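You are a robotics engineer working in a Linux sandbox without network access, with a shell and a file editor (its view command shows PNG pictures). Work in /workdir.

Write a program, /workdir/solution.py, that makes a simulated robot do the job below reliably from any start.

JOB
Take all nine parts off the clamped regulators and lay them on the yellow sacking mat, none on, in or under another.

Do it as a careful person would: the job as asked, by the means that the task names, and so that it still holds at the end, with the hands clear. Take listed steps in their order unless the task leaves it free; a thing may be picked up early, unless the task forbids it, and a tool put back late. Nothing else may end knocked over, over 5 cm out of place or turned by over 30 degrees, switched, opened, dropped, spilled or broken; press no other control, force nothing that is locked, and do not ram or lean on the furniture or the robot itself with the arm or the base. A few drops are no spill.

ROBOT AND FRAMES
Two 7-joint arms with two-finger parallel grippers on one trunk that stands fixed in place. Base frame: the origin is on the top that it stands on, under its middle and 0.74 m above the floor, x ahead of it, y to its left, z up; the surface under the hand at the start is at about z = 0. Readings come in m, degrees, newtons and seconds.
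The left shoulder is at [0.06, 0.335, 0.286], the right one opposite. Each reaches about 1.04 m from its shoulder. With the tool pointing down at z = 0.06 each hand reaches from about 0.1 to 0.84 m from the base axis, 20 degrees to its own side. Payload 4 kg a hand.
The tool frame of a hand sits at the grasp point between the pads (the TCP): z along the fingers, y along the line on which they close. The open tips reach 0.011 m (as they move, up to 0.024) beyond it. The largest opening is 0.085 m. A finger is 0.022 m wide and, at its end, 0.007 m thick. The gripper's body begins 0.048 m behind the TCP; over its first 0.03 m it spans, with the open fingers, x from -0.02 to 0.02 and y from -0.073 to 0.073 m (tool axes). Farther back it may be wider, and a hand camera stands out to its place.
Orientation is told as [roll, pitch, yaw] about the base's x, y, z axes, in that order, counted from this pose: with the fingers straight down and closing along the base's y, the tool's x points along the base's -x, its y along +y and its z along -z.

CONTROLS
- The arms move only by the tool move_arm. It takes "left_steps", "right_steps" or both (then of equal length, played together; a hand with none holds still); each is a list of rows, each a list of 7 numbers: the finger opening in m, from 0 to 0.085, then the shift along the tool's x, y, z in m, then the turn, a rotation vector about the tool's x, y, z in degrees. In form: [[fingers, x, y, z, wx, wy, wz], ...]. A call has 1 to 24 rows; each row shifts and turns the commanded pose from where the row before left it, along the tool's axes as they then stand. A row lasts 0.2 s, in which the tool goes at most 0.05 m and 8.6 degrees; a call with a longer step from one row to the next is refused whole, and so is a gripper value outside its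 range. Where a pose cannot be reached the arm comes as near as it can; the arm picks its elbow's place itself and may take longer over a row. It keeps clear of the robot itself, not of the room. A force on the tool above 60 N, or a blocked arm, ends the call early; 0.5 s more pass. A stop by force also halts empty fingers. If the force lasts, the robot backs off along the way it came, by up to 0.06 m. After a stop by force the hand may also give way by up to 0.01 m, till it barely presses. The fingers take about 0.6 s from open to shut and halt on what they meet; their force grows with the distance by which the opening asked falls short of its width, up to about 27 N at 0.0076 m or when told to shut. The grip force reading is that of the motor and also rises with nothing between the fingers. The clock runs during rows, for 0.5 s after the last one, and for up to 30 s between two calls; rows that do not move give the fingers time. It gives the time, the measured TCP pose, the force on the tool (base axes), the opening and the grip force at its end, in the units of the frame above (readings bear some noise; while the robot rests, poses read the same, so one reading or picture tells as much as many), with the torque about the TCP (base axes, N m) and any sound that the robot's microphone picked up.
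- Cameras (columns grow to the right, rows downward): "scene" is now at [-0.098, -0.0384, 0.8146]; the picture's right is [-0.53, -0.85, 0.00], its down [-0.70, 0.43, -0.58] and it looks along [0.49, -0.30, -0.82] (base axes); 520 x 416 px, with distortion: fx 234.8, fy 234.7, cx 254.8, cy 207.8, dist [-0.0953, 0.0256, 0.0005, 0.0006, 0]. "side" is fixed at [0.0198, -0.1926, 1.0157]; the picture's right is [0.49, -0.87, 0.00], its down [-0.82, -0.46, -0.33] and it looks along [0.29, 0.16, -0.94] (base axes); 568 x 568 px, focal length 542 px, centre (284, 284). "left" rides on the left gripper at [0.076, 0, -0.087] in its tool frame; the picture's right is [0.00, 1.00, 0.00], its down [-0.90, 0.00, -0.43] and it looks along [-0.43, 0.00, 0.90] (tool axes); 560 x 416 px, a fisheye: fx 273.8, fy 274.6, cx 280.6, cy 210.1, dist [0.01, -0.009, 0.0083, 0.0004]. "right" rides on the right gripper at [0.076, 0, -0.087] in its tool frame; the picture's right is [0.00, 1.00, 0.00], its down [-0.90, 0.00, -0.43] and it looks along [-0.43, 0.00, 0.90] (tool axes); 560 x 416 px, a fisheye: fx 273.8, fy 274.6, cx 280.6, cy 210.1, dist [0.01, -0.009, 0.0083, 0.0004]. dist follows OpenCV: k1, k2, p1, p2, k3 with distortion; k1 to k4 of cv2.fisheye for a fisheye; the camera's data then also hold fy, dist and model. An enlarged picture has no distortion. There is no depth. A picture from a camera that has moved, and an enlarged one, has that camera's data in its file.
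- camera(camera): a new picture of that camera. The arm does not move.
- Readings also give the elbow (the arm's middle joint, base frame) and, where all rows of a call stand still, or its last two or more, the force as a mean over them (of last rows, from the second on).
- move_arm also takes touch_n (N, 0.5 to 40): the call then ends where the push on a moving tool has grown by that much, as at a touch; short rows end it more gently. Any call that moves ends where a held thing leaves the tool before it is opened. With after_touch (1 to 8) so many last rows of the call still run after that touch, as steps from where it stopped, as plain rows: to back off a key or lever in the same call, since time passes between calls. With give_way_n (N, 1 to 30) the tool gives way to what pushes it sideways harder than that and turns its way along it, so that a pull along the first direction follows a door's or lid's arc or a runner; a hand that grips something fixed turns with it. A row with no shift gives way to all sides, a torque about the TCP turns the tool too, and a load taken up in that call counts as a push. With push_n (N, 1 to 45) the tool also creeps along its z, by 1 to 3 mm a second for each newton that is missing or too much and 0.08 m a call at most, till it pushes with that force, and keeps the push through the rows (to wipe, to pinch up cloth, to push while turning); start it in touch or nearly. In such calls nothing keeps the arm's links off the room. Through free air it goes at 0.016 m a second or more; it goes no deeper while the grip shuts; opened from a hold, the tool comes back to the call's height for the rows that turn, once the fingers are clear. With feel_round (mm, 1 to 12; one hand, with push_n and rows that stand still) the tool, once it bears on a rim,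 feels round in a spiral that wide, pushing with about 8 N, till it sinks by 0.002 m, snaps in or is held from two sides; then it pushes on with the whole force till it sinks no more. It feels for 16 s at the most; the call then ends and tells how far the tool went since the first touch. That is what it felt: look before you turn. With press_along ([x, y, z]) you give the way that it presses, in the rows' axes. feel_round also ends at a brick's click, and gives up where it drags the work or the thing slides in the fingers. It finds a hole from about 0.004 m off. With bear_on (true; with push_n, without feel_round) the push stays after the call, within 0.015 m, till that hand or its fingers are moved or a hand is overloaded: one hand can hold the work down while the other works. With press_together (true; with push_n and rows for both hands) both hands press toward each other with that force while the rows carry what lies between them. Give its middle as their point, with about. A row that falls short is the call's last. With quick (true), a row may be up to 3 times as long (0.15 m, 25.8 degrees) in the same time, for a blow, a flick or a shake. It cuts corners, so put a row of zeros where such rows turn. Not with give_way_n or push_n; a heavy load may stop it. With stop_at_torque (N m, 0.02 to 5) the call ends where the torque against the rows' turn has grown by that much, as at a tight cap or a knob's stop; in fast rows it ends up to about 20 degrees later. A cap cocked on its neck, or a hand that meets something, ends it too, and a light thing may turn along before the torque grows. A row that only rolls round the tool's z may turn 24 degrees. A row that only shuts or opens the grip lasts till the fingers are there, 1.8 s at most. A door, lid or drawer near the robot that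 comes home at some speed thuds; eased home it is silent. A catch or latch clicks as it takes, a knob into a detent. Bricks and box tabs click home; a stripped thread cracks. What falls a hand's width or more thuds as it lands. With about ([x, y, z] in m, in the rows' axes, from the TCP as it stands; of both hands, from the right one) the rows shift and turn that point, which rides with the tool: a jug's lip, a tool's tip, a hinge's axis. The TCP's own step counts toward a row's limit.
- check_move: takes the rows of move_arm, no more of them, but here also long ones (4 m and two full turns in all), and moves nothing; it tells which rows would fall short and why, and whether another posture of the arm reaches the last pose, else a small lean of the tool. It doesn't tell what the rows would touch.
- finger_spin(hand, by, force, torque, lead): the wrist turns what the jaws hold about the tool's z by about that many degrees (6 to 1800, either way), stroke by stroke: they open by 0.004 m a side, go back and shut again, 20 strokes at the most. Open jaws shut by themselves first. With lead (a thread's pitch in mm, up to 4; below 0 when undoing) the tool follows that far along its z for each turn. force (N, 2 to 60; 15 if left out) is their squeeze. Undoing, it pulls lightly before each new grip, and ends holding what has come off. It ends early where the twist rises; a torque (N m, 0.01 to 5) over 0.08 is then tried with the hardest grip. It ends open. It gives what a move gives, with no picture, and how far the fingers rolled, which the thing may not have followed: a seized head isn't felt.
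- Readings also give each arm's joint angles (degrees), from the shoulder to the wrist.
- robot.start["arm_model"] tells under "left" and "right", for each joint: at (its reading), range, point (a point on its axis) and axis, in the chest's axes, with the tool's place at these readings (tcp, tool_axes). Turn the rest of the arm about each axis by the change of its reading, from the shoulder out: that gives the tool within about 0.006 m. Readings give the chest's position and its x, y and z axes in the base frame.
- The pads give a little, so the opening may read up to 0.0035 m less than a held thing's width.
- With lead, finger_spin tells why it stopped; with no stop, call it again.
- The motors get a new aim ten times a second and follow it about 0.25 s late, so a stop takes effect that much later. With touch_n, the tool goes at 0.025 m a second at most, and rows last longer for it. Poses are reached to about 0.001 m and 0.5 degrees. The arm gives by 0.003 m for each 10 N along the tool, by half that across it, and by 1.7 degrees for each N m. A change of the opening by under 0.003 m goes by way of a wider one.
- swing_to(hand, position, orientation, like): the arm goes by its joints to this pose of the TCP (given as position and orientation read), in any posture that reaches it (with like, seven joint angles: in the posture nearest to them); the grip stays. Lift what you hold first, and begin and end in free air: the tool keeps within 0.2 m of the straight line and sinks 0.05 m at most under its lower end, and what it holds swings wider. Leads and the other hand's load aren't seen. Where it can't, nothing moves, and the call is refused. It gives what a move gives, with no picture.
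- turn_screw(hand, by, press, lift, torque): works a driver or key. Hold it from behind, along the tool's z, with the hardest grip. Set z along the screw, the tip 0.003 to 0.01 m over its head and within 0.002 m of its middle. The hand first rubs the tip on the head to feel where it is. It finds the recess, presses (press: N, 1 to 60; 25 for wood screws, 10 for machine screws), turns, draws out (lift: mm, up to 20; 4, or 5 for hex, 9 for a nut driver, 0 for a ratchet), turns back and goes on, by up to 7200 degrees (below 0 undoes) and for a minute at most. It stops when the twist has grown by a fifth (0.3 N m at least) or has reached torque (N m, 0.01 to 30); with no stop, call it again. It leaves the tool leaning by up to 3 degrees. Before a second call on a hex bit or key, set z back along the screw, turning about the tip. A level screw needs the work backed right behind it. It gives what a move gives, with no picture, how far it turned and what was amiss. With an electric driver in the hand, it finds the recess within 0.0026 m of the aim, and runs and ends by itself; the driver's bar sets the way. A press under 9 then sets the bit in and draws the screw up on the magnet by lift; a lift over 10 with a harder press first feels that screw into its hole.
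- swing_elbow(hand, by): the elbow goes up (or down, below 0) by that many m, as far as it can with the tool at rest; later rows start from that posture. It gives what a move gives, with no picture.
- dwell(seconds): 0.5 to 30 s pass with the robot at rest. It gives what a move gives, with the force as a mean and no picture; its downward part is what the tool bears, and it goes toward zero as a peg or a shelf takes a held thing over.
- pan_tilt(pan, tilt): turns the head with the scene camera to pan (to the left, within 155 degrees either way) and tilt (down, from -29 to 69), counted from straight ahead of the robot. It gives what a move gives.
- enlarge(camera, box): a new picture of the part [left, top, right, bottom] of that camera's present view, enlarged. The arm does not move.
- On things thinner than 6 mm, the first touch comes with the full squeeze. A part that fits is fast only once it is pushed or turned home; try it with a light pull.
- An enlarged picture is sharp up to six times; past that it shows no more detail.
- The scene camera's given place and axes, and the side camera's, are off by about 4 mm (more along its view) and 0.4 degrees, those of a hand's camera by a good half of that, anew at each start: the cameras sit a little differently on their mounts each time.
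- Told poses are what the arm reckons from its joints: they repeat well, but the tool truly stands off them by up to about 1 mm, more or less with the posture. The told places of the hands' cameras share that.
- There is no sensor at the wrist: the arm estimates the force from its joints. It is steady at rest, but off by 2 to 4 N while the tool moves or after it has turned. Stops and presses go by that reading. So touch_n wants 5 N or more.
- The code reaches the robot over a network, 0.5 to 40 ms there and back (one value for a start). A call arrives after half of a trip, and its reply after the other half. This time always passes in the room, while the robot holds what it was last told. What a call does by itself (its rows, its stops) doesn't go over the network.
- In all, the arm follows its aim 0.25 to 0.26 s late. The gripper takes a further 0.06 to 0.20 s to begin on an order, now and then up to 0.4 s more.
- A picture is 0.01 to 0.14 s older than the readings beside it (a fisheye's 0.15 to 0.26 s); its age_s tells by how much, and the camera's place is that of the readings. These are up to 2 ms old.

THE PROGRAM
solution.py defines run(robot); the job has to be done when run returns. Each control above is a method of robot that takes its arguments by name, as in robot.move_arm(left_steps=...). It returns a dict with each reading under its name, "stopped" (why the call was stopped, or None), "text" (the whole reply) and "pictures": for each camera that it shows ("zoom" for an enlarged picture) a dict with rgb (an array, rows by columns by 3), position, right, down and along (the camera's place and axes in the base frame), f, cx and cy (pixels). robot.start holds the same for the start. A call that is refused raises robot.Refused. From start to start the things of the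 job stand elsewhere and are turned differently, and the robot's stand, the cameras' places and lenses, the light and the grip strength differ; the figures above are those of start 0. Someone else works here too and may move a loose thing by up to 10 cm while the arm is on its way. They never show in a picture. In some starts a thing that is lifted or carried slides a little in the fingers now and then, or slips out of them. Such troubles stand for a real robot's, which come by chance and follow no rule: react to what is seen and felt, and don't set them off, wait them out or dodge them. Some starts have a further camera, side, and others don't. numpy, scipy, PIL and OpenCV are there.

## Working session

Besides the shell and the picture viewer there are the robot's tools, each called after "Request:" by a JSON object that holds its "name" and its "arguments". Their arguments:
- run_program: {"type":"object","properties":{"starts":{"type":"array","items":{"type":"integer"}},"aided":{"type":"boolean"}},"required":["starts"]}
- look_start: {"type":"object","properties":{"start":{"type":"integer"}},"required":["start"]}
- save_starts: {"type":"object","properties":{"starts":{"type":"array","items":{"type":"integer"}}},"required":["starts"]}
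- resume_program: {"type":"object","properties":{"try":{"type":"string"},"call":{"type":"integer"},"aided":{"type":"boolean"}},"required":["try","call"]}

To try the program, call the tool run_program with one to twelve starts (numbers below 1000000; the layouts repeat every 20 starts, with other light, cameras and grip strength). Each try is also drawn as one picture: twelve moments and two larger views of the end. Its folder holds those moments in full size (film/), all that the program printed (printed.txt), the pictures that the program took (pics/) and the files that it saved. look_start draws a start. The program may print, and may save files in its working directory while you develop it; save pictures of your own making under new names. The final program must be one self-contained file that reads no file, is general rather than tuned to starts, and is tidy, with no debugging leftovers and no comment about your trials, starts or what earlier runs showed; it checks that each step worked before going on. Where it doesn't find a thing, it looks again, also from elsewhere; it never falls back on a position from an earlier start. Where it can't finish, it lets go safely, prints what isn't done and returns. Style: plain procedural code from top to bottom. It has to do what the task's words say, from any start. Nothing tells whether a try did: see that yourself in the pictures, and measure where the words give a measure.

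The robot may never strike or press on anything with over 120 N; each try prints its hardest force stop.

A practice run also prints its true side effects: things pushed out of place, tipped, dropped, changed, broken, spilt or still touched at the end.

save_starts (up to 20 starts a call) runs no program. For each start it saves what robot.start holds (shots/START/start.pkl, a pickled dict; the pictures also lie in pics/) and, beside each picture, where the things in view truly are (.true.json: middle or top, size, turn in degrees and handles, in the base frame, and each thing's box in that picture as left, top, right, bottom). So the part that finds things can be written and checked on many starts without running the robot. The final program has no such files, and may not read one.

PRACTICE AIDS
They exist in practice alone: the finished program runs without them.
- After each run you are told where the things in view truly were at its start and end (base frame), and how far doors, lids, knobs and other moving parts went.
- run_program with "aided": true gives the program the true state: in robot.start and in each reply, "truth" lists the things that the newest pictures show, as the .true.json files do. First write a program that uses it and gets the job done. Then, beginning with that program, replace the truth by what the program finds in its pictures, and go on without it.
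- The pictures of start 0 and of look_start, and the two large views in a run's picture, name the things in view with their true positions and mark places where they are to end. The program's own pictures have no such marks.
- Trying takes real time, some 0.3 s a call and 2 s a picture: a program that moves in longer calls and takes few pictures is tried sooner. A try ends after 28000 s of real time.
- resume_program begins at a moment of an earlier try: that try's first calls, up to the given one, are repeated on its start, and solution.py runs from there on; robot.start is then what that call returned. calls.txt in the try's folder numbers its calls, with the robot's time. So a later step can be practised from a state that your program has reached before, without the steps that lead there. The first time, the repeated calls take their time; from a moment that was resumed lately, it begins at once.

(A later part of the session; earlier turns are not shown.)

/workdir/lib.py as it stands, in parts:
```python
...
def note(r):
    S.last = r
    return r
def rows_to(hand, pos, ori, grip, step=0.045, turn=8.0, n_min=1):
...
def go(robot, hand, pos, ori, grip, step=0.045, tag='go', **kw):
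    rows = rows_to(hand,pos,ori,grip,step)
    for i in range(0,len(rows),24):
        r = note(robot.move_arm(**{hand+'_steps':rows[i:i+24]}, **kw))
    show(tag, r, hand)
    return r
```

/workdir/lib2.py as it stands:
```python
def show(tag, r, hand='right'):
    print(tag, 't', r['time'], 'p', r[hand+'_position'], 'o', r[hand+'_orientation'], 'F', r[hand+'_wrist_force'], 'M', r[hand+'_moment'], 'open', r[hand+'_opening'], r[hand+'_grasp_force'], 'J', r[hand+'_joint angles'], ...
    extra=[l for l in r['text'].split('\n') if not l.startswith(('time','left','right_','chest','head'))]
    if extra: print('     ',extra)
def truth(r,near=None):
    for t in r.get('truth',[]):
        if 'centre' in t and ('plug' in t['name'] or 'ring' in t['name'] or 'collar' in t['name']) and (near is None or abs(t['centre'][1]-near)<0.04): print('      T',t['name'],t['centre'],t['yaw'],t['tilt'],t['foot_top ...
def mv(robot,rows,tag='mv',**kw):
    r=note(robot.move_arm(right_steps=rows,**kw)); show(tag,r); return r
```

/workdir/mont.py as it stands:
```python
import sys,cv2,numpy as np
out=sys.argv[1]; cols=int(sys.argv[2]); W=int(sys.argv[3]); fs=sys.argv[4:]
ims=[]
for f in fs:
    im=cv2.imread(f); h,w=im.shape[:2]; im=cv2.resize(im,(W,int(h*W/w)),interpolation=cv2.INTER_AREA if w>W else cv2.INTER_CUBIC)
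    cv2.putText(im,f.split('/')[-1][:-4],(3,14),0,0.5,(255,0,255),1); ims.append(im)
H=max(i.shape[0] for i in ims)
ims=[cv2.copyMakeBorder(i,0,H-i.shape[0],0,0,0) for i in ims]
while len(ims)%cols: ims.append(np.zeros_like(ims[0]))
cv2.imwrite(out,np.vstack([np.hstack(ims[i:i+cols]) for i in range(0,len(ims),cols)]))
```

```bash
cd /workdir; cut -c1-330 runs/003_start0/printed.txt | grep -v 'joints allow.*\]"\]$' | head -60; ls runs/003_start0/pics/*.png
```

```text
go t 3.7 p [0.3494, 0.4502, 0.3503] o [-0.3, -0.2, 0.0] F [0.6, -0.5, -1.0] M [0.13, -0.12, -0.12] open 0.0851 0.0 J [-93.5, 24.2, -98.5, 96.7, 23.7, 87.0, 173.1] E [0.0369, 0.4961, 0.6721] stopped None
go t 5.9 p [0.2743, -0.0831, 0.2498] o [0.0, 0.0, -0.1] F [1.1, 1.5, 1.0] M [-0.24, 0.1, -0.08] open 0.0409 0.1 J [-9.6, 21.4, -76.1, 109.3, 22.7, 67.1, 105.1] E [0.2039, -0.3649, 0.6797] stopped None
go t 7.2 p [0.2754, -0.0834, 0.1302] o [0.0, 0.1, -0.1] F [0.0, 1.8, -0.5] M [-0.31, 0.01, -0.02] open 0.0409 0.0 J [5.1, 31.6, -60.3, 121.8, 37.7, 48.0, 91.3] E [0.276, -0.3188, 0.6471] stopped None
go t 8.3 p [0.2749, -0.083, 0.1085] o [0.0, 0.1, 0.0] F [1.3, 1.4, -0.5] M [-0.18, 0.1, 0.01] open 0.0409 0.1 J [8.0, 33.7, -56.8, 123.4, 41.2, 44.6, 88.2] E [0.2879, -0.3058, 0.6391] stopped None
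go t 9.0 p [0.2751, -0.0831, 0.1089] o [0.0, 0.0, 0.0] F [1.2, 1.0, 0.0] M [-0.11, 0.06, -0.03] open 0.0409 0.0 J [7.9, 33.6, -56.9, 123.4, 41.2, 44.6, 88.2] E [0.2871, -0.3069, 0.6391] stopped None
shut t 10.1 p [0.2752, -0.0828, 0.1089] o [-0.1, -0.3, 0.3] F [-0.5, 1.1, 0.2] M [-0.02, -0.08, -0.04] open 0.0221 26.9 J [8.3, 33.5, -56.7, 123.5, 41.5, 44.7, 88.1] E [0.287, -0.305, 0.64] stopped None
pull t 11.3 p [0.2752, -0.0828, 0.1089] o [-0.1, -0.3, 0.3] F [0.4, 1.6, -6.8] M [-0.01, -0.11, -0.03] open 0.0221 26.7 J [8.3, 33.5, -56.7, 123.5, 41.5, 44.7, 88.1] E [0.287, -0.305, 0.64] stopped None
pull t 12.4 p [0.2755, -0.0828, 0.1132] o [-0.1, -0.3, 0.4] F [0.7, 0.2, 0.4] M [0.07, 0.01, 0.05] open 0.0221 26.6 J [7.7, 33.1, -57.4, 123.1, 40.8, 45.4, 88.8] E [0.284, -0.3081, 0.641] stopped None
      ["right joints allow a turn about the tool's z of: [360.0, -120.0]", 'heard: pop']
pull t 13.5 p [0.2754, -0.0826, 0.115] o [-0.1, -0.3, 0.4] F [1.1, 0.5, 0.8] M [-0.06, 0.04, 0.02] open 0.0221 26.9 J [7.5, 32.9, -57.7, 123.0, 40.5, 45.7, 89.0] E [0.2828, -0.309, 0.6421] stopped None
pull t 14.6 p [0.2754, -0.0827, 0.117] o [-0.1, -0.3, 0.4] F [2.3, 0.7, -0.1] M [-0.02, 0.26, -0.03] open 0.0221 26.8 J [7.2, 32.8, -58.0, 122.9, 40.1, 46.0, 89.3] E [0.2819, -0.31, 0.643] stopped None
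pull t 15.7 p [0.2754, -0.0828, 0.1188] o [-0.1, -0.3, 0.4] F [2.4, 0.6, 0.1] M [-0.07, 0.28, -0.12] open 0.0221 26.4 J [7.0, 32.6, -58.4, 122.7, 39.8, 46.3, 89.6] E [0.2809, -0.3111, 0.6429] stopped None
pull t 16.8 p [0.2752, -0.0829, 0.1207] o [-0.1, -0.3, 0.4] F [1.0, 0.8, -1.0] M [-0.04, 0.06, -0.15] open 0.0221 27.1 J [6.7, 32.4, -58.7, 122.6, 39.5, 46.6, 89.9] E [0.2801, -0.3121, 0.6439] stopped None
pull t 17.9 p [0.2754, -0.0828, 0.1234] o [-0.1, -0.3, 0.4] F [-1.0, 1.1, -0.4] M [-0.1, -0.22, -0.05] open 0.0221 26.9 J [6.4, 32.1, -59.1, 122.4, 39.1, 47.0, 90.3] E [0.2788, -0.3139, 0.645] stopped None
pull t 19.0 p [0.2752, -0.0828, 0.1253] o [-0.1, -0.3, 0.4] F [-0.3, 1.5, -0.5] M [-0.12, -0.16, -0.02] open 0.0221 26.2 J [6.2, 31.9, -59.4, 122.2, 38.7, 47.3, 90.5] E [0.2769, -0.3151, 0.6459] stopped None
pull t 20.2 p [0.2755, -0.0827, 0.1274] o [-0.1, -0.3, 0.4] F [-0.4, 0.8, -0.4] M [-0.02, -0.13, -0.02] open 0.0221 27.4 J [5.9, 31.7, -59.7, 122.1, 38.4, 47.6, 90.8] E [0.2761, -0.316, 0.647] stopped None
pull t 21.3 p [0.2752, -0.0827, 0.1293] o [-0.1, -0.3, 0.4] F [-1.2, -0.4, 0.6] M [0.09, -0.24, -0.02] open 0.0221 26.9 J [5.7, 31.6, -60.0, 121.9, 38.1, 47.8, 91.1] E [0.2749, -0.317, 0.6469] stopped None
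      T cream neck collar [0.275, -0.083, 0.053] -90.0 0 [0.046, 0.06]
      T white lock ring [0.275, -0.083, 0.069] -90.0 0 [0.061, 0.077]
      T red dust plug [0.275, -0.083, 0.103] -90.0 0 [0.088, 0.117]
go t 22.0 p [0.2748, -0.0839, 0.1499] o [0.1, 0.2, -0.1] F [0.8, 1.0, -2.3] M [-0.12, 0.0, -0.01] open 0.0221 26.6 J [2.2, 29.6, -63.4, 120.2, 34.4, 50.9, 94.3] E [0.2629, -0.331, 0.6541] stopped None
go t 24.1 p [0.2532, -0.3446, 0.1518] o [-0.3, -0.1, 0.6] F [-0.2, 1.3, 0.2] M [-0.22, -0.06, -0.07] open 0.0221 27.0 J [-76.7, 32.1, -99.1, 140.2, 41.1, 53.5, 129.1] E [0.098, -0.5449, 0.646] stopped stopped in row 7 (right hand): the arm was blocked; the commanded pose is now the measured one
      ["right joints allow a turn about the tool's z of: [360.0, -100.0]", 'the right upper arm leant on something, up to 37 N', 'stops so far: 1', 'stopped in row 7 (right hand): the arm was blocked; the commanded pose is now the measured one']
go t 25.1 p [0.2532, -0.3682, 0.1208] o [-2.1, -0.3, 0.3] F [1.3, 2.5, -0.8] M [-0.24, 0.11, 0.05] open 0.0221 26.3 J [-72.2, 32.6, -88.0, 143.8, 50.2, 47.7, 125.8] E [0.117, -0.5441, 0.644] stopped stopped in row 2 (right hand): the arm was blocked (upper arm on something outside); the commanded pose is now the measured one
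      ['right hand out of reach, approached as far as the arm can: row 2 (row 2: joint 4 at its end (1 is at the shoulder); short by 0.013 m and 0.0 degrees)', "right joints allow a turn about the tool's z of: [360.0, -100.0]", 'the right upper arm leant on something, up to 66 N', 'hardest press of base, trunk or arm so far: 63 
touch t 27.4 p [0.2544, -0.3745, 0.1096] o [-3.6, -0.8, 0.0] F [-0.8, 0.1, 1.3] M [-0.01, -0.12, -0.06] open 0.0221 26.9 J [-68.3, 33.1, -83.9, 145.3, 55.2, 46.5, 120.7] E [0.133, -0.543, 0.6419] stopped stopped in row 9 (right hand): the arm was blocked (upper arm on something outside); the commanded pose is now the measured on
      ["right joints allow a turn about the tool's z of: [320.0, -70.0]", 'the right upper arm leant on something, up to 56 N', 'hardest press of base, trunk or arm so far: 63 N', 'stops so far: 3', 'stopped in row 9 (right hand): the arm was blocked (upper arm on something outside); the commanded pose is now the measured one']
open t 28.4 p [0.2541, -0.3758, 0.1095] o [-3.8, -0.5, 0.0] F [0.0, -0.1, 0.8] M [0.07, -0.01, -0.11] open 0.0409 0.0 J [-68.2, 33.2, -83.7, 145.1, 55.1, 46.8, 120.8] E [0.133, -0.543, 0.6419] stopped None
      ["right joints allow a turn about the tool's z of: [320.0, -70.0]", 'the right upper arm leant on something, up to 18 N', 'hardest press of base, trunk or arm so far: 63 N', 'stops so far: 3']
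go t 29.1 p [0.254, -0.374, 0.1138] o [-3.8, -0.6, 0.6] F [-1.0, -1.8, 0.7] M [0.14, -0.17, -0.09] open 0.0409 0.0 J [-69.1, 33.0, -85.5, 144.8, 54.0, 47.6, 122.0] E [0.1291, -0.543, 0.6419] stopped stopped in row 1 (right hand): the arm was blocked (upper arm on something outside); the commanded pose is now the measured one
      ["right joints allow a turn about the tool's z of: [340.0, -90.0]", 'the right upper arm leant on something, up to 40 N', 'hardest press of base, trunk or arm so far: 63 N', 'stops so far: 4', 'stopped in row 1 (right hand): the arm was blocked (upper arm on something outside); the commanded pose is now the measured one']
go t 31.8 p [0.2758, -0.084, 0.1507] o [0.3, 0.2, -0.2] F [-0.3, -1.1, 1.1] M [0.16, 0.06, -0.01] open 0.0607 0.0 J [-0.8, 33.1, -69.3, 120.2, 38.9, 53.6, 89.4] E [0.2838, -0.3421, 0.6419] stopped None
      ["right joints allow a turn about the tool's z of: [360.0, -130.0]", 'hardest press of base, trunk or arm so far: 63 N', 'stops so far: 4']
go t 33.9 p [0.2753, -0.0823, 0.0856] o [0.0, -0.2, 0.3] F [-1.7, 0.3, 2.4] M [-0.13, -0.25, -0.11] open 0.0607 0.0 J [8.4, 38.8, -58.1, 124.9, 50.0, 44.2, 80.1] E [0.3179, -0.2999, 0.6172] stopped None
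      ["right joints allow a turn about the tool's z of: [360.0, -120.0]", 'hardest press of base, trunk or arm so far: 63 N', 'stops so far: 4']
go t 34.6 p [0.2749, -0.0831, 0.0865] o [0.0, -0.2, -0.2] F [-0.7, -0.5, 2.0] M [0.0, -0.11, -0.15] open 0.0607 0.1 J [8.2, 38.5, -58.2, 125.0, 49.8, 44.2, 79.8] E [0.3159, -0.3011, 0.6179] stopped None
      ["right joints allow a turn about the tool's z of: [360.0, -120.0]", 'hardest press of base, trunk or arm so far: 63 N', 'stops so far: 4']
shut t 36.3 p [0.275, -0.0827, 0.0866] o [-0.1, 0.0, -0.2] F [-0.6, -0.6, 1.8] M [-0.01, -0.06, -0.11] open 0.0409 26.5 J [8.2, 38.7, -58.3, 124.8, 49.5, 44.4, 80.0] E [0.3171, -0.3011, 0.6181] stopped None
      ["right joints allow a turn about the tool's z of: [360.0, -120.0]", 'hardest press of base, trunk or arm so far: 63 N', 'stops so far: 4']
spin t 68.0 p [0.2743, -0.0827, 0.0875] o [-0.1, -0.3, -0.6] F [-1.6, -1.5, 1.4] M [0.16, -0.26, -0.01] open 0.0607 0.0 J [9.6, 37.2, -56.1, 124.9, 47.8, 43.1, 81.2] E [0.3079, -0.2962, 0.624] stopped None
      ['hardest press of base, trunk or arm so far: 63 N', 'stops so far: 4', 'fingers rolled: -180.0', 'strokes: 4']
      T cream neck collar [0.275, -0.083, 0.053] -90.0 0 [0.046, 0.06]
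      T white lock ring [0.275, -0.083, 0.07] 91.0 0 [0.062, 0.078]
spin t 89.7 p [0.2743, -0.0827, 0.0891] o [-0.1, -0.3, -0.8] F [-2.3, -0.9, 0.8] M [0.05, -0.29, -0.05] open 0.0607 0.1 J [10.2, 36.2, -54.9, 124.9, 46.4, 42.4, 82.4] E [0.302, -0.295, 0.6281] stopped None
      ['hardest press of base, trunk or arm so far: 63 N', 'stops so far: 4', 'fingers rolled: -180.0', 'strokes: 3']
      T cream neck collar [0.275, -0.083, 0.053] -90.0 0 [0.046, 0.06]
      T white lock ring [0.275, -0.083, 0.071] -89.0 0 [0.063, 0.079]
spin t 111.3 p [0.2747, -0.0827, 0.0905] o [0.1, -0.3, -0.7] F [-1.4, -1.6, 0.1] M [0.17, -0.21, 0.01] open 0.0607 0.1 J [10.2, 35.5, -54.2, 124.9, 45.3, 41.8, 83.7] E [0.298, -0.295, 0.6309] stopped None
      ['hardest press of base, trunk or arm so far: 63 N', 'stops so far: 4', 'fingers rolled: -180.0', 'strokes: 3']
      T cream neck collar [0.275, -0.083, 0.053] -90.0 0 [0.046, 0.06]
      T white lock ring [0.275, -0.083, 0.072] 91.0 0 [0.064, 0.08]
spin t 130.8 p [0.2746, -0.0829, 0.0978] o [0.4, -0.6, -0.7] F [-1.4, -1.3, 1.0] M [0.19, -0.19, 0.01] open 0.0409 26.5 J [9.8, 34.1, -54.5, 124.9, 43.7, 41.9, 85.1] E [0.29, -0.2989, 0.637] stopped it has come off its thread and is still held
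      ['hardest press of base, trunk or arm so far: 63 N', 'stops so far: 4', 'fingers rolled: -180.0', 'strokes: 3', 'stopped: it has come off its thread and is still held']
      T cream neck collar [0.275, -0.083, 0.053] -90.0 0 [0.046, 0.06]
      T white lock ring [0.275, -0.083, 0.079] -89.0 0 [0.071, 0.087]
runs/003_start0/pics/000_left.png
runs/003_start0/pics/000_right.png
runs/003_start0/pics/000_scene.png
runs/003_start0/pics/000_side.png
runs/003_start0/pics/008_right.png
runs/003_start0/pics/021_right.png
runs/003_start0/pics/024_right.png
runs/003_start0/pics/031_right.png
runs/003_start0/pics/033_zoom.png
runs/003_start0/pics/040_right.png
runs/003_start0/pics/043_right.png
runs/003_start0/pics/046_right.png
runs/003_start0/pics/049_right.png
```

View /workdir/runs/003_start0/film.png

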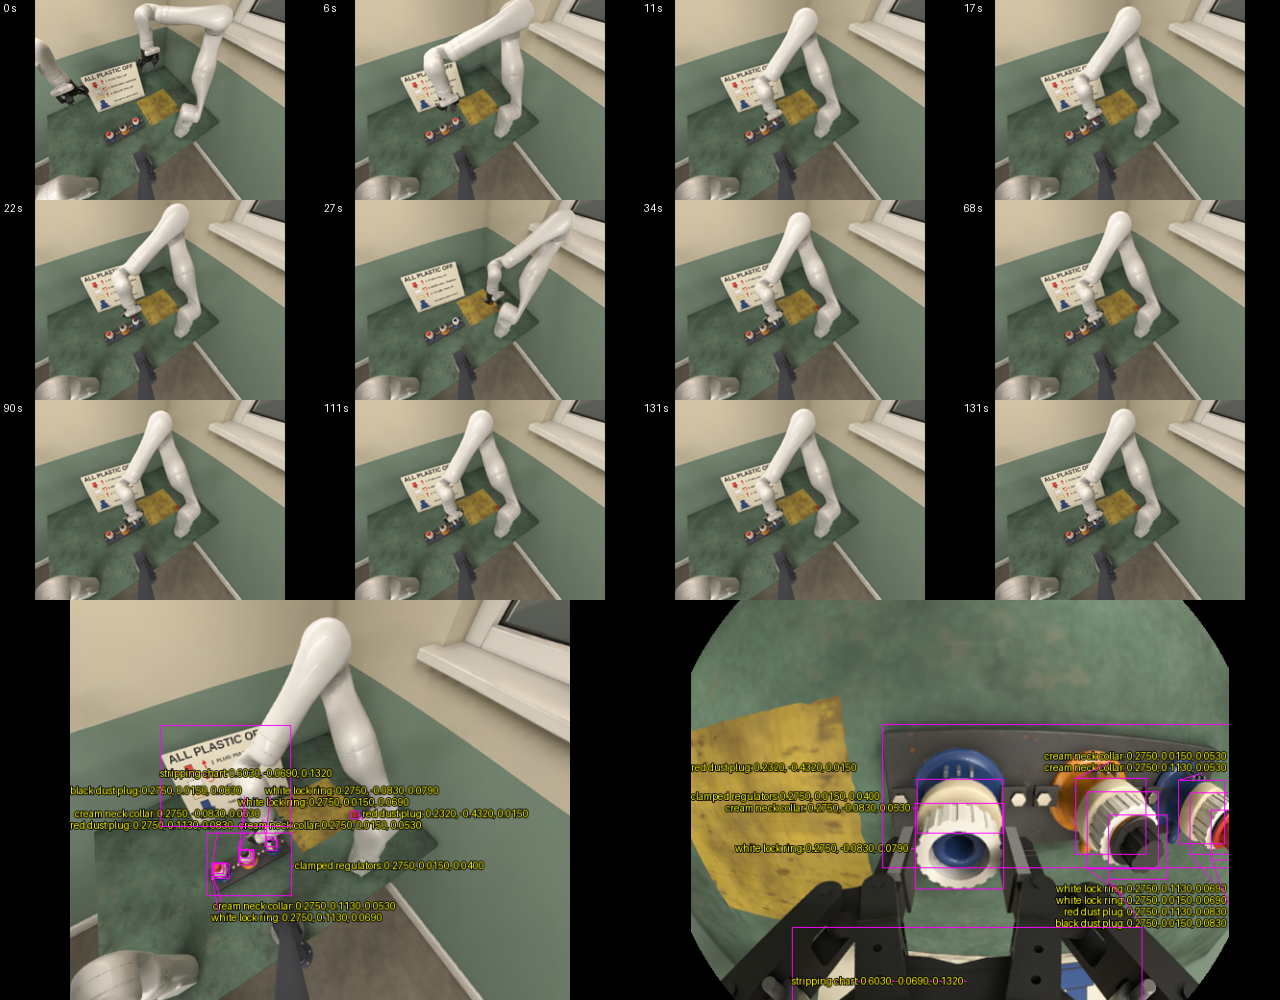

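```bash
cd /workdir; cat > exp3.py <<'E'
def run(robot):
    note(robot.start)
    X,Y=0.275,-0.083
    go(robot,'left',[0.35,0.55,0.35],[0,0,0],0.085)
    go(robot,'right',[X,Y,0.25],[0,0,0],0.04)
    go(robot,'right',[X,Y,0.13],[0,0,0],0.04)
    r=robot.check_move(right_steps=[[0.04,-0.04,-0.25,0,0,0,0]]); print(r['text'], list(r))
    r=note(robot.swing_elbow(hand='right',by=0.1)); show('elb',r)
    for y in (-0.15,-0.2,-0.25,-0.3,-0.35,-0.4):
        r=go(robot,'right',[0.32,y,0.13],[0,0,0],0.04)
        if r['right_elbow'][1]<-0.49: 
            r=note(robot.swing_elbow(hand='right',by=0.1)); show('elb',r)
    go(robot,'right',[0.32,y,0.08],[0,0,0],0.04)
    go(robot,'right',[0.32,y,0.035],[0,0,0],0.04)
    go(robot,'right',[0.32,y,0.13],[0,0,0],0.04)
    go(robot,'right',[X,Y,0.13],[0,0,0],0.04)
    go(robot,'right',[0.225,0.263,0.13],[0,0,0],0.04)
    go(robot,'right',[0.225,0.263,0.07],[0,0,0],0.04)
    go(robot,'right',[0.225,0.263,0.13],[0,0,0],0.04)
    go(robot,'right',[0.3,-0.15,0.13],[0,0,0],0.04)
    robot.pan_tilt(pan=-80,tilt=20)
    robot.camera(camera='scene')
    robot.pan_tilt(pan=60,tilt=30)
    robot.camera(camera='scene')
E
cat lib.py lib2.py exp3.py > solution.py
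```

```text
(no output)
```

Request:
{"name": "run_program", "arguments": {"starts": [0], "aided": true}}

```text
start 0: the program ran to its end; ended at 30 s after 23 calls; force stops 0; side effects: none; picture: runs/004_start0/film.png
truly, at the start (base frame, m): yellow sacking mat top [0.335, -0.31, 0.0], turned -90.0 degrees; cream neck collar middle [0.275, 0.113, 0.053], turned -90.0 degrees; cream neck collar middle [0.275, 0.015, 0.053], turned -90.0 degrees; cream neck collar middle [0.275, -0.083, 0.053], turned -90.0 degrees; white lock ring middle [0.275, 0.113, 0.069], turned -90.0 degrees; white lock ring middle [0.275, 0.015, 0.069], turned -90.0 degrees; white lock ring middle [0.275, -0.083, 0.069], turned -90.0 degrees; red dust plug middle [0.275, 0.113, 0.083], turned -90.0 degrees; black dust plug middle [0.275, 0.015, 0.083], turned -90.0 degrees; red dust plug middle [0.275, -0.083, 0.083], turned -90.0 degrees; clamped regulators middle [0.275, 0.015, 0.04], turned -90.0 degrees; stripping chart middle [0.603, -0.069, 0.132], turned -97.0 degrees
truly, at the end (base frame, m): yellow sacking mat top [0.335, -0.31, 0.0], turned -90.0 degrees; cream neck collar middle [0.275, 0.113, 0.053], turned -90.0 degrees; cream neck collar middle [0.275, 0.015, 0.053], turned -90.0 degrees; cream neck collar middle [0.275, -0.083, 0.053], turned -90.0 degrees; white lock ring middle [0.275, 0.113, 0.069], turned -90.0 degrees; white lock ring middle [0.275, 0.015, 0.069], turned -90.0 degrees; white lock ring middle [0.275, -0.083, 0.069], turned -90.0 degrees; red dust plug middle [0.275, 0.113, 0.083], turned -90.0 degrees; black dust plug middle [0.275, 0.015, 0.083], turned -90.0 degrees; red dust plug middle [0.275, -0.083, 0.083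], turned -90.0 degrees; clamped regulators middle [0.275, 0.015, 0.04], turned -90.0 degrees; stripping chart middle [0.603, -0.069, 0.132], turned -97.0 degrees
of: [360.0, -90.0]"]
go t 14.5 p [0.3208, -0.3999, 0.1303] o [0.0, -0.1, 0.1] F [0.2, 0.8, 1.1] M [0.0, -0.02, -0.04] open 0.0409 0.0 J [-46.9, 16.1, -37.9, 131.8, 16.6, 36.5, 176.8] E [0.1321, -0.4171, 0.6909] stopped None
      ["right joints allow a turn about the tool's z of: [360.0, -80.0]"]
go t 15.4 p [0.3189, -0.3987, 0.0794] o [0.1, 0.1, 0.1] F [0.9, 1.3, 0.1] M [-0.13, 0.07, -0.05] open 0.0409 0.0 J [-46.1, 26.6, -40.0, 135.8, 37.1, 28.3, 155.6] E [0.183, -0.468, 0.664] stopped None
      ["right joints allow a turn about the tool's z of: [360.0, -60.0]"]
go t 16.2 p [0.3204, -0.4006, 0.0349] o [0.2, 0.1, 0.1] F [0.2, 0.7, 0.7] M [0.03, -0.02, -0.08] open 0.0409 0.1 J [-35.6, 32.7, -26.6, 138.1, 49.7, 18.3, 144.7] E [0.239, -0.4661, 0.641] stopped None
      ["right joints allow a turn about the tool's z of: [360.0, -60.0]"]
go t 17.3 p [0.3198, -0.4005, 0.1296] o [-0.2, -0.1, -0.5] F [-1.2, 1.9, 0.0] M [-0.19, -0.23, 0.02] open 0.0409 0.1 J [-60.4, 21.5, -56.4, 131.6, 28.9, 39.7, 162.5] E [0.1271, -0.464, 0.679] stopped None
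      ["right joints allow a turn about the tool's z of: [360.0, -80.0]"]
go t 19.5 p [0.2738, -0.0823, 0.1296] o [-0.2, 0.1, 0.0] F [-0.6, 1.2, 0.6] M [-0.12, -0.22, 0.03] open 0.0409 0.0 J [11.7, 27.0, -49.8, 121.9, 29.9, 44.3, 99.3] E [0.2439, -0.3, 0.6628] stopped None
      ["right joints allow a turn about the tool's z of: [360.0, -130.0]"]
go t 21.7 p [0.2234, 0.2624, 0.1309] o [-0.2, 0.0, 0.3] F [1.4, 1.4, -0.6] M [-0.2, 0.11, 0.07] open 0.0409 0.0 J [58.1, 56.2, -40.2, 60.3, 33.9, 74.2, 86.5] E [0.249, -0.0391, 0.5229] stopped None
      ["right joints allow a turn about the tool's z of: [300.0, -100.0]"]
go t 22.6 p [0.2253, 0.2638, 0.0714] o [0.3, -0.1, -0.2] F [1.8, 0.9, -1.0] M [-0.1, 0.21, -0.04] open 0.0409 0.0 J [58.0, 59.8, -38.4, 64.2, 35.8, 66.6, 84.3] E [0.2572, -0.0269, 0.5012] stopped None
      ["right joints allow a turn about the tool's z of: [310.0, -100.0]"]
go t 23.5 p [0.2252, 0.263, 0.1292] o [0.2, 0.1, -0.1] F [-0.9, 0.5, 0.5] M [-0.03, -0.26, -0.06] open 0.0409 0.0 J [57.9, 56.1, -39.9, 60.7, 33.6, 73.4, 86.3] E [0.2501, -0.0401, 0.5241] stopped None
      ["right joints allow a turn about the tool's z of: [300.0, -100.0]"]
go t 26.1 p [0.3016, -0.15, 0.1313] o [0.0, 0.0, 0.0] F [-0.3, 1.9, 0.6] M [-0.24, -0.1, 0.06] open 0.0409 0.0 J [-4.1, 24.1, -52.2, 126.2, 28.7, 42.2, 112.3] E [0.226, -0.3501, 0.6719] stopped None
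      ["right joints allow a turn about the tool's z of: [360.0, -120.0]"]
```

```bash
cd /workdir; cut -c1-400 runs/004_start0/printed.txt | grep -v 'joints allow.*\]"\]$' | head -60; ls runs/004_start0/pics/*.png
```

```text
go t 3.5 p [0.3498, 0.551, 0.3498] o [-0.1, -0.1, 0.0] F [0.1, 0.4, 0.4] M [-0.07, -0.09, 0.11] open 0.0851 0.1 J [-91.3, 39.7, -101.1, 89.2, 39.1, 97.5, 173.2] E [0.041, 0.5941, 0.614] stopped None
go t 5.6 p [0.2747, -0.0834, 0.2501] o [0.0, -0.1, -0.1] F [2.1, 1.0, 0.9] M [-0.13, 0.17, -0.11] open 0.0409 0.1 J [-9.7, 21.4, -76.2, 109.3, 22.7, 67.1, 105.1] E [0.2038, -0.365, 0.6801] stopped None
go t 6.7 p [0.2748, -0.083, 0.13] o [0.0, 0.2, -0.1] F [0.4, 1.7, -0.2] M [-0.13, -0.08, -0.07] open 0.0409 0.0 J [5.1, 31.6, -60.3, 121.8, 37.6, 47.9, 91.3] E [0.2759, -0.319, 0.647] stopped None
every row is in reach ['stopped', 'text', 'every row is in reach', 'truth', 'pictures']
elb t 8.7 p [0.2752, -0.0833, 0.1301] o [0.1, 0.0, -0.1] F [0.5, 0.7, -0.4] M [-0.05, -0.01, 0.01] open 0.0409 0.0 J [30.4, 20.1, -22.9, 122.7, 12.0, 39.3, 118.5] E [0.186, -0.2631, 0.6821] stopped None
      ['right hand out of reach, approached as far as the arm can: row 1']
go t 9.6 p [0.3203, -0.1502, 0.1302] o [0.3, 0.1, -0.1] F [-0.1, -0.3, 0.3] M [0.06, -0.08, -0.01] open 0.0409 0.0 J [15.8, 18.9, -22.8, 124.5, 11.2, 38.4, 133.7] E [0.1901, -0.2989, 0.6851] stopped None
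go t 10.5 p [0.3193, -0.1998, 0.1295] o [-0.4, -0.1, 0.4] F [0.1, 1.1, 2.3] M [-0.1, -0.06, 0.06] open 0.0409 0.0 J [8.1, 16.2, -22.7, 128.8, 11.0, 36.8, 141.6] E [0.1751, -0.32, 0.691] stopped None
go t 11.4 p [0.3206, -0.2502, 0.1308] o [0.2, 0.1, -0.1] F [0.0, 2.4, -0.2] M [-0.27, -0.06, -0.03] open 0.0409 0.1 J [-2.6, 14.0, -22.5, 131.6, 8.7, 35.7, 153.5] E [0.159, -0.3397, 0.695] stopped None
go t 12.4 p [0.3199, -0.2994, 0.1297] o [-0.2, 0.0, -0.1] F [-0.1, 1.7, 1.5] M [-0.19, -0.1, -0.04] open 0.0409 0.0 J [-8.9, 12.5, -18.1, 133.5, 7.1, 34.8, 165.3] E [0.147, -0.3491, 0.6969] stopped None
go t 13.6 p [0.3204, -0.3503, 0.1307] o [-0.1, -0.1, 0.1] F [-0.6, 0.7, 1.0] M [-0.17, -0.12, -0.05] open 0.0409 0.1 J [-23.5, 12.6, -22.0, 133.5, 8.4, 35.0, 175.2] E [0.1399, -0.3711, 0.6971] stopped None
go t 14.5 p [0.3208, -0.3999, 0.1303] o [0.0, -0.1, 0.1] F [0.2, 0.8, 1.1] M [0.0, -0.02, -0.04] open 0.0409 0.0 J [-46.9, 16.1, -37.9, 131.8, 16.6, 36.5, 176.8] E [0.1321, -0.4171, 0.6909] stopped None
go t 15.4 p [0.3189, -0.3987, 0.0794] o [0.1, 0.1, 0.1] F [0.9, 1.3, 0.1] M [-0.13, 0.07, -0.05] open 0.0409 0.0 J [-46.1, 26.6, -40.0, 135.8, 37.1, 28.3, 155.6] E [0.183, -0.468, 0.664] stopped None
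go t 16.2 p [0.3204, -0.4006, 0.0349] o [0.2, 0.1, 0.1] F [0.2, 0.7, 0.7] M [0.03, -0.02, -0.08] open 0.0409 0.1 J [-35.6, 32.7, -26.6, 138.1, 49.7, 18.3, 144.7] E [0.239, -0.4661, 0.641] stopped None
go t 17.3 p [0.3198, -0.4005, 0.1296] o [-0.2, -0.1, -0.5] F [-1.2, 1.9, 0.0] M [-0.19, -0.23, 0.02] open 0.0409 0.1 J [-60.4, 21.5, -56.4, 131.6, 28.9, 39.7, 162.5] E [0.1271, -0.464, 0.679] stopped None
go t 19.5 p [0.2738, -0.0823, 0.1296] o [-0.2, 0.1, 0.0] F [-0.6, 1.2, 0.6] M [-0.12, -0.22, 0.03] open 0.0409 0.0 J [11.7, 27.0, -49.8, 121.9, 29.9, 44.3, 99.3] E [0.2439, -0.3, 0.6628] stopped None
go t 21.7 p [0.2234, 0.2624, 0.1309] o [-0.2, 0.0, 0.3] F [1.4, 1.4, -0.6] M [-0.2, 0.11, 0.07] open 0.0409 0.0 J [58.1, 56.2, -40.2, 60.3, 33.9, 74.2, 86.5] E [0.249, -0.0391, 0.5229] stopped None
go t 22.6 p [0.2253, 0.2638, 0.0714] o [0.3, -0.1, -0.2] F [1.8, 0.9, -1.0] M [-0.1, 0.21, -0.04] open 0.0409 0.0 J [58.0, 59.8, -38.4, 64.2, 35.8, 66.6, 84.3] E [0.2572, -0.0269, 0.5012] stopped None
go t 23.5 p [0.2252, 0.263, 0.1292] o [0.2, 0.1, -0.1] F [-0.9, 0.5, 0.5] M [-0.03, -0.26, -0.06] open 0.0409 0.0 J [57.9, 56.1, -39.9, 60.7, 33.6, 73.4, 86.3] E [0.2501, -0.0401, 0.5241] stopped None
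go t 26.1 p [0.3016, -0.15, 0.1313] o [0.0, 0.0, 0.0] F [-0.3, 1.9, 0.6] M [-0.24, -0.1, 0.06] open 0.0409 0.0 J [-4.1, 24.1, -52.2, 126.2, 28.7, 42.2, 112.3] E [0.226, -0.3501, 0.6719] stopped None
runs/004_start0/pics/000_left.png
runs/004_start0/pics/000_right.png
runs/004_start0/pics/000_scene.png
runs/004_start0/pics/000_side.png
runs/004_start0/pics/026_scene.png
runs/004_start0/pics/028_scene.png
```

```bash
cd /workdir; P=runs/004_start0/pics; python3 mont.py tmp/m.png 2 800 $P/026_scene.png $P/028_scene.png; cat $P/026_scene.json
```

```text
{"position": [-0.1436, -0.0928, 0.8672], "right": [-0.9847, -0.1743, 0.0], "down": [-0.0594, 0.3354, -0.9402], "along": [0.1639, -0.9258, -0.3406], "f": 234.8, "cx": 254.8, "cy": 207.8, "fy": 234.7, "dist": [-0.0953, 0.0256, 0.0005, 0.0006, 0], "model": "radial", "age_s": 0.139}
```

View /workdir/tmp/m.png

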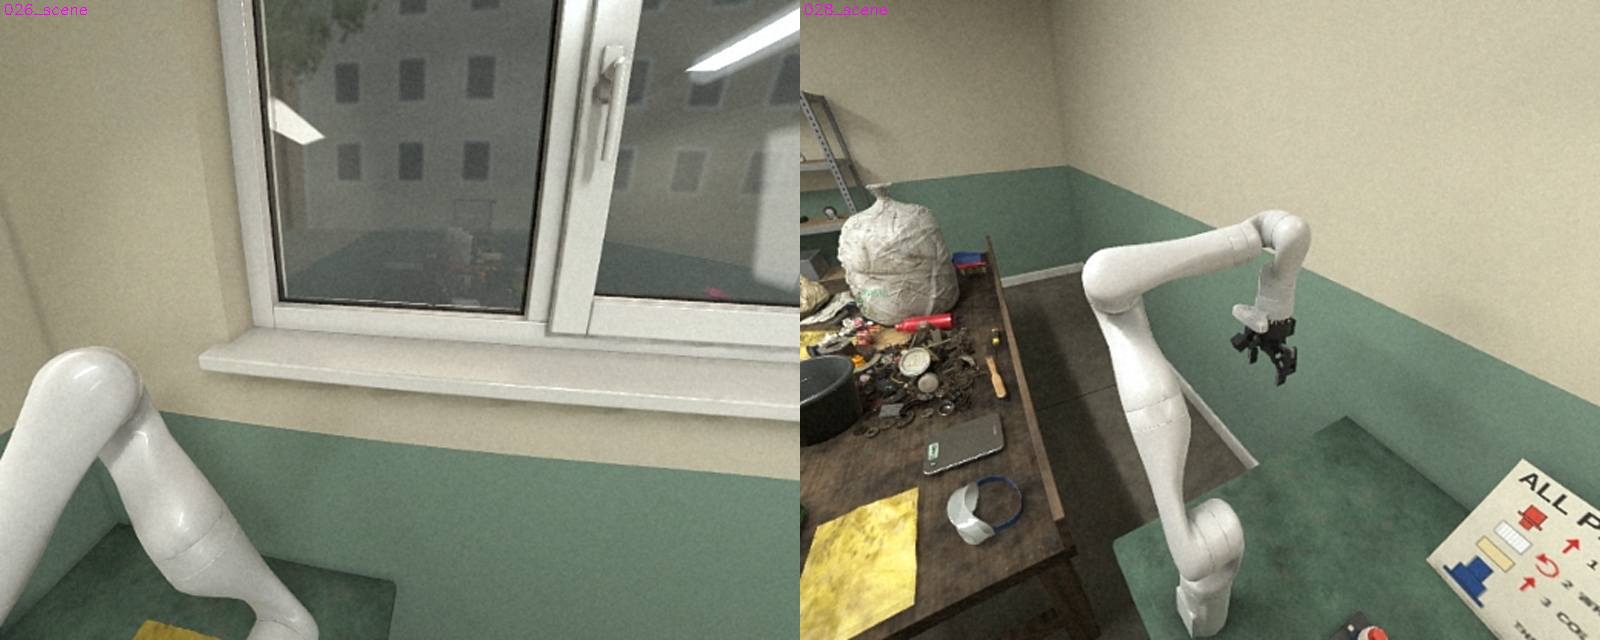

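```bash
cd /workdir; cat > exp4.py <<'E'
def tipz(w):
    y=w/2-0.0057
    return 0.011+np.sqrt(0.0575**2-y*y)-0.044
def go2(robot,pos,grip,step=0.045,yaw=0,still=0,tag='go',**kw):
    rows=rows_to('right',pos,[0,0,yaw],grip,step)+[[grip,0,0,0,0,0,0]]*still
    for i in range(0,len(rows),24):
        r=note(robot.move_arm(right_steps=rows[i:i+24],**kw))
        if r['stopped']: break
    show(tag,r); return r
def elbow(robot):
    r=note(robot.swing_elbow(hand='right',by=0.1)); show('elb',r)
def alltruth(robot):
    r=robot.camera(camera='side')
    print('TRUTH',[(t['name'][:9],t['centre'],t['tilt']) for t in r['truth'] if 'centre' in t])
def run(robot):
    note(robot.start)
    T=robot.start['truth']
    regs=sorted([t['centre'][:2] for t in T if 'collar' in t['name']],key=lambda p:p[1])
    mat=[t for t in T if 'mat' in t['name']][0]['top']
    slots=[(mat[0]+dx,mat[1]+dy) for dy in (-0.1,-0.033,0.033,0.1) for dx in (0.09,0.03,-0.03,-0.09)]
    slots=[s for s in slots if np.hypot(s[0]-0.06,s[1]+0.335)>0.248][-9:]
    print(slots)
    go(robot,'left',[0.35,0.55,0.35],[0,0,0],0.085)
    go2(robot,[0.3,-0.15,0.3],0.04)
    elbow(robot)
    k=0
    for kind,w,low,tip in (('plug',0.021,0.068,0.085),('ring',0.041,0.061,0.063),('collar',0.048,0.046,0.0475)):
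        for X,Y in regs:
            print('=====',kind,X,Y)
            z=tip+tipz(w); op=w+0.018
            go2(robot,[X,Y,0.14],op,still=1)
            go2(robot,[X,Y,z],op,step=0.015,still=1)
            r=mv(robot,[[0]*7],'shut')
            if kind=='ring':
                for i in range(3):
                    r=note(robot.finger_spin(hand='right',by=-1200,force=20,lead=-2)); show('spin',r)
                    if r['right_grasp_force']>5: break
            else:
                for i in range(4):
                    r=mv(robot,[[0,0,0,-0.002,0,0,0],[0]*7,[0]*7],'pull')
            carry=z-low+0.105
            r=go2(robot,[X,Y,carry],0,step=0.01,tag='lift')
            s=slots[k]; k+=1
            r=go2(robot,[*s,carry],0,step=0.03,tag='carry')
            if r['right_elbow'][1]<-0.42: elbow(robot)
            r=go2(robot,[*s,z-low+0.012],0,step=0.02,tag='lower',still=1)
            if r['right_opening']>0.01:
                r=go2(robot,[*s,z-low-0.005],0,step=0.002,tag='touch',touch_n=5)
            mv(robot,[[w+0.012,0,0,0,0,0,0]],'open')
            go2(robot,[*s,0.14],w+0.012,tag='up')
            alltruth(robot)
    go2(robot,[mat[0]+0.03,mat[1],0.25],0.085)
    robot.camera(camera='right')
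    go2(robot,[regs[1][0]+0.03,regs[1][1],0.2],0.085)
    robot.camera(camera='right')
E
cat lib.py lib2.py exp4.py > solution.py
```

```text
(no output)
```

Request:
{"name": "run_program", "arguments": {"starts": [0], "aided": true}}

```text
start 0: the program ran to its end; ended at 435 s after 131 calls; force stops 0; side effects: none; picture: runs/005_start0/film.png
truly, at the start (base frame, m): yellow sacking mat top [0.335, -0.31, 0.0], turned -90.0 degrees; cream neck collar middle [0.275, 0.113, 0.053], turned -90.0 degrees; cream neck collar middle [0.275, 0.015, 0.053], turned -90.0 degrees; cream neck collar middle [0.275, -0.083, 0.053], turned -90.0 degrees; white lock ring middle [0.275, 0.113, 0.069], turned -90.0 degrees; white lock ring middle [0.275, 0.015, 0.069], turned -90.0 degrees; white lock ring middle [0.275, -0.083, 0.069], turned -90.0 degrees; red dust plug middle [0.275, 0.113, 0.083], turned -90.0 degrees; black dust plug middle [0.275, 0.015, 0.083], turned -90.0 degrees; red dust plug middle [0.275, -0.083, 0.083], turned -90.0 degrees; clamped regulators middle [0.275, 0.015, 0.04], turned -90.0 degrees; stripping chart middle [0.603, -0.069, 0.132], turned -97.0 degrees
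truly, at the end (base frame, m): yellow sacking mat top [0.335, -0.31, 0.0], turned -90.0 degrees; cream neck collar middle [0.306, -0.21, 0.007], turned -90.0 degrees; cream neck collar middle [0.366, -0.21, 0.007], turned -90.0 degrees; cream neck collar middle [0.426, -0.211, 0.007], turned -90.0 degrees; white lock ring middle [0.305, -0.278, 0.008], turned -90.0 degrees; white lock ring middle [0.365, -0.277, 0.008], turned -90.0 degrees; white lock ring middle [0.426, -0.277, 0.008], turned -81.0 degrees; red dust plug middle [0.365, -0.343, 0.015], turned -90.0 degrees; black dust plug middle [0.426, -0.343, 0.015], turned -73.0 degrees; red dust plug middle [0.305, -0.411, 0.015], turned -90.0 degrees; clamped regulators middle [0.275, 0.015, 0.04], turned -90.0 degrees; stripping chart middle [0.603, -0.069, 0.132], turned -97.0 degrees
rn about the tool's z of: [360.0, -120.0]"]
lower t 426.5 p [0.3047, -0.2095, 0.0354] o [-0.2, 0.0, 0.3] F [-0.4, 1.8, -1.9] M [-0.35, 0.03, -0.07] open 0.0479 26.8 J [3.6, 33.6, -30.1, 137.5, 52.9, 20.5, 99.8] E [0.2899, -0.322, 0.6382] stopped None
      ["right joints allow a turn about the tool's z of: [360.0, -100.0]"]
touch t 428.8 p [0.3046, -0.2096, 0.0228] o [0.3, -0.2, 0.2] F [0.3, 0.1, 0.5] M [0.01, 0.04, 0.0] open 0.0479 27.2 J [7.2, 35.0, -24.8, 138.4, 57.7, 16.3, 95.6] E [0.298, -0.3062, 0.6321] stopped stopped in row 9 (right hand): the force on the tool changed by as much as was asked; the commanded pose now lies on the row's line, as far along as the tool got
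      ["right joints allow a turn about the tool's z of: [360.0, -100.0]", "stopped in row 9 (right hand): the force on the tool changed by as much as was asked; the commanded pose now lies on the row's line, as far along as the tool got"]
open t 429.7 p [0.3047, -0.2096, 0.0228] o [0.3, -0.2, 0.2] F [-0.1, 0.3, 0.4] M [-0.01, -0.04, 0.0] open 0.0601 0.0 J [7.2, 35.0, -24.8, 138.4, 57.7, 16.3, 95.6] E [0.298, -0.3062, 0.6321] stopped None
      ["right joints allow a turn about the tool's z of: [360.0, -100.0]"]
up t 430.8 p [0.3048, -0.2102, 0.1403] o [0.0, -0.1, -0.4] F [0.7, -0.7, 0.6] M [0.07, 0.03, -0.04] open 0.0601 0.1 J [-20.9, 20.5, -58.1, 130.0, 26.5, 41.9, 123.9] E [0.19, -0.3891, 0.6817] stopped None
      ["right joints allow a turn about the tool's z of: [360.0, -120.0]"]
TRUTH [('cream nec', [0.306, -0.21, 0.007], 0), ('cream nec', [0.366, -0.21, 0.007], 0), ('cream nec', [0.426, -0.211, 0.007], 0), ('white loc', [0.305, -0.278, 0.008], 0), ('white loc', [0.365, -0.277, 0.008], 0), ('white loc', [0.426, -0.277, 0.008], 0), ('red dust ', [0.365, -0.343, 0.015], 0), ('black dus', [0.426, -0.343, 0.015], 0), ('red dust ', [0.305, -0.411, 0.015], 0), ('clamped r', [0.275, 0.015, 0.04], 0), ('stripping', [0.603, -0.069, 0.132], 0)]
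go t 432.3 p [0.366, -0.3099, 0.2496] o [0.3, 0.2, 0.3] F [0.2, -0.3, -0.4] M [0.02, 0.09, -0.06] open 0.0848 0.0 J [-56.7, 13.7, -70.6, 112.2, 14.0, 64.0, 160.7] E [0.1029, -0.4129, 0.6961] stopped None
      ["right joints allow a turn about the tool's z of: [350.0, -80.0]"]
go t 434.6 p [0.3064, 0.0155, 0.1982] o [-0.5, 0.0, -0.2] F [1.0, -1.8, 0.4] M [0.29, 0.06, -0.1] open 0.0848 0.0 J [19.5, 32.5, -53.5, 98.4, 28.9, 64.4, 97.9] E [0.2719, -0.263, 0.6429] stopped None
      ["right joints allow a turn about the tool's z of: [360.0, -110.0]"]
```

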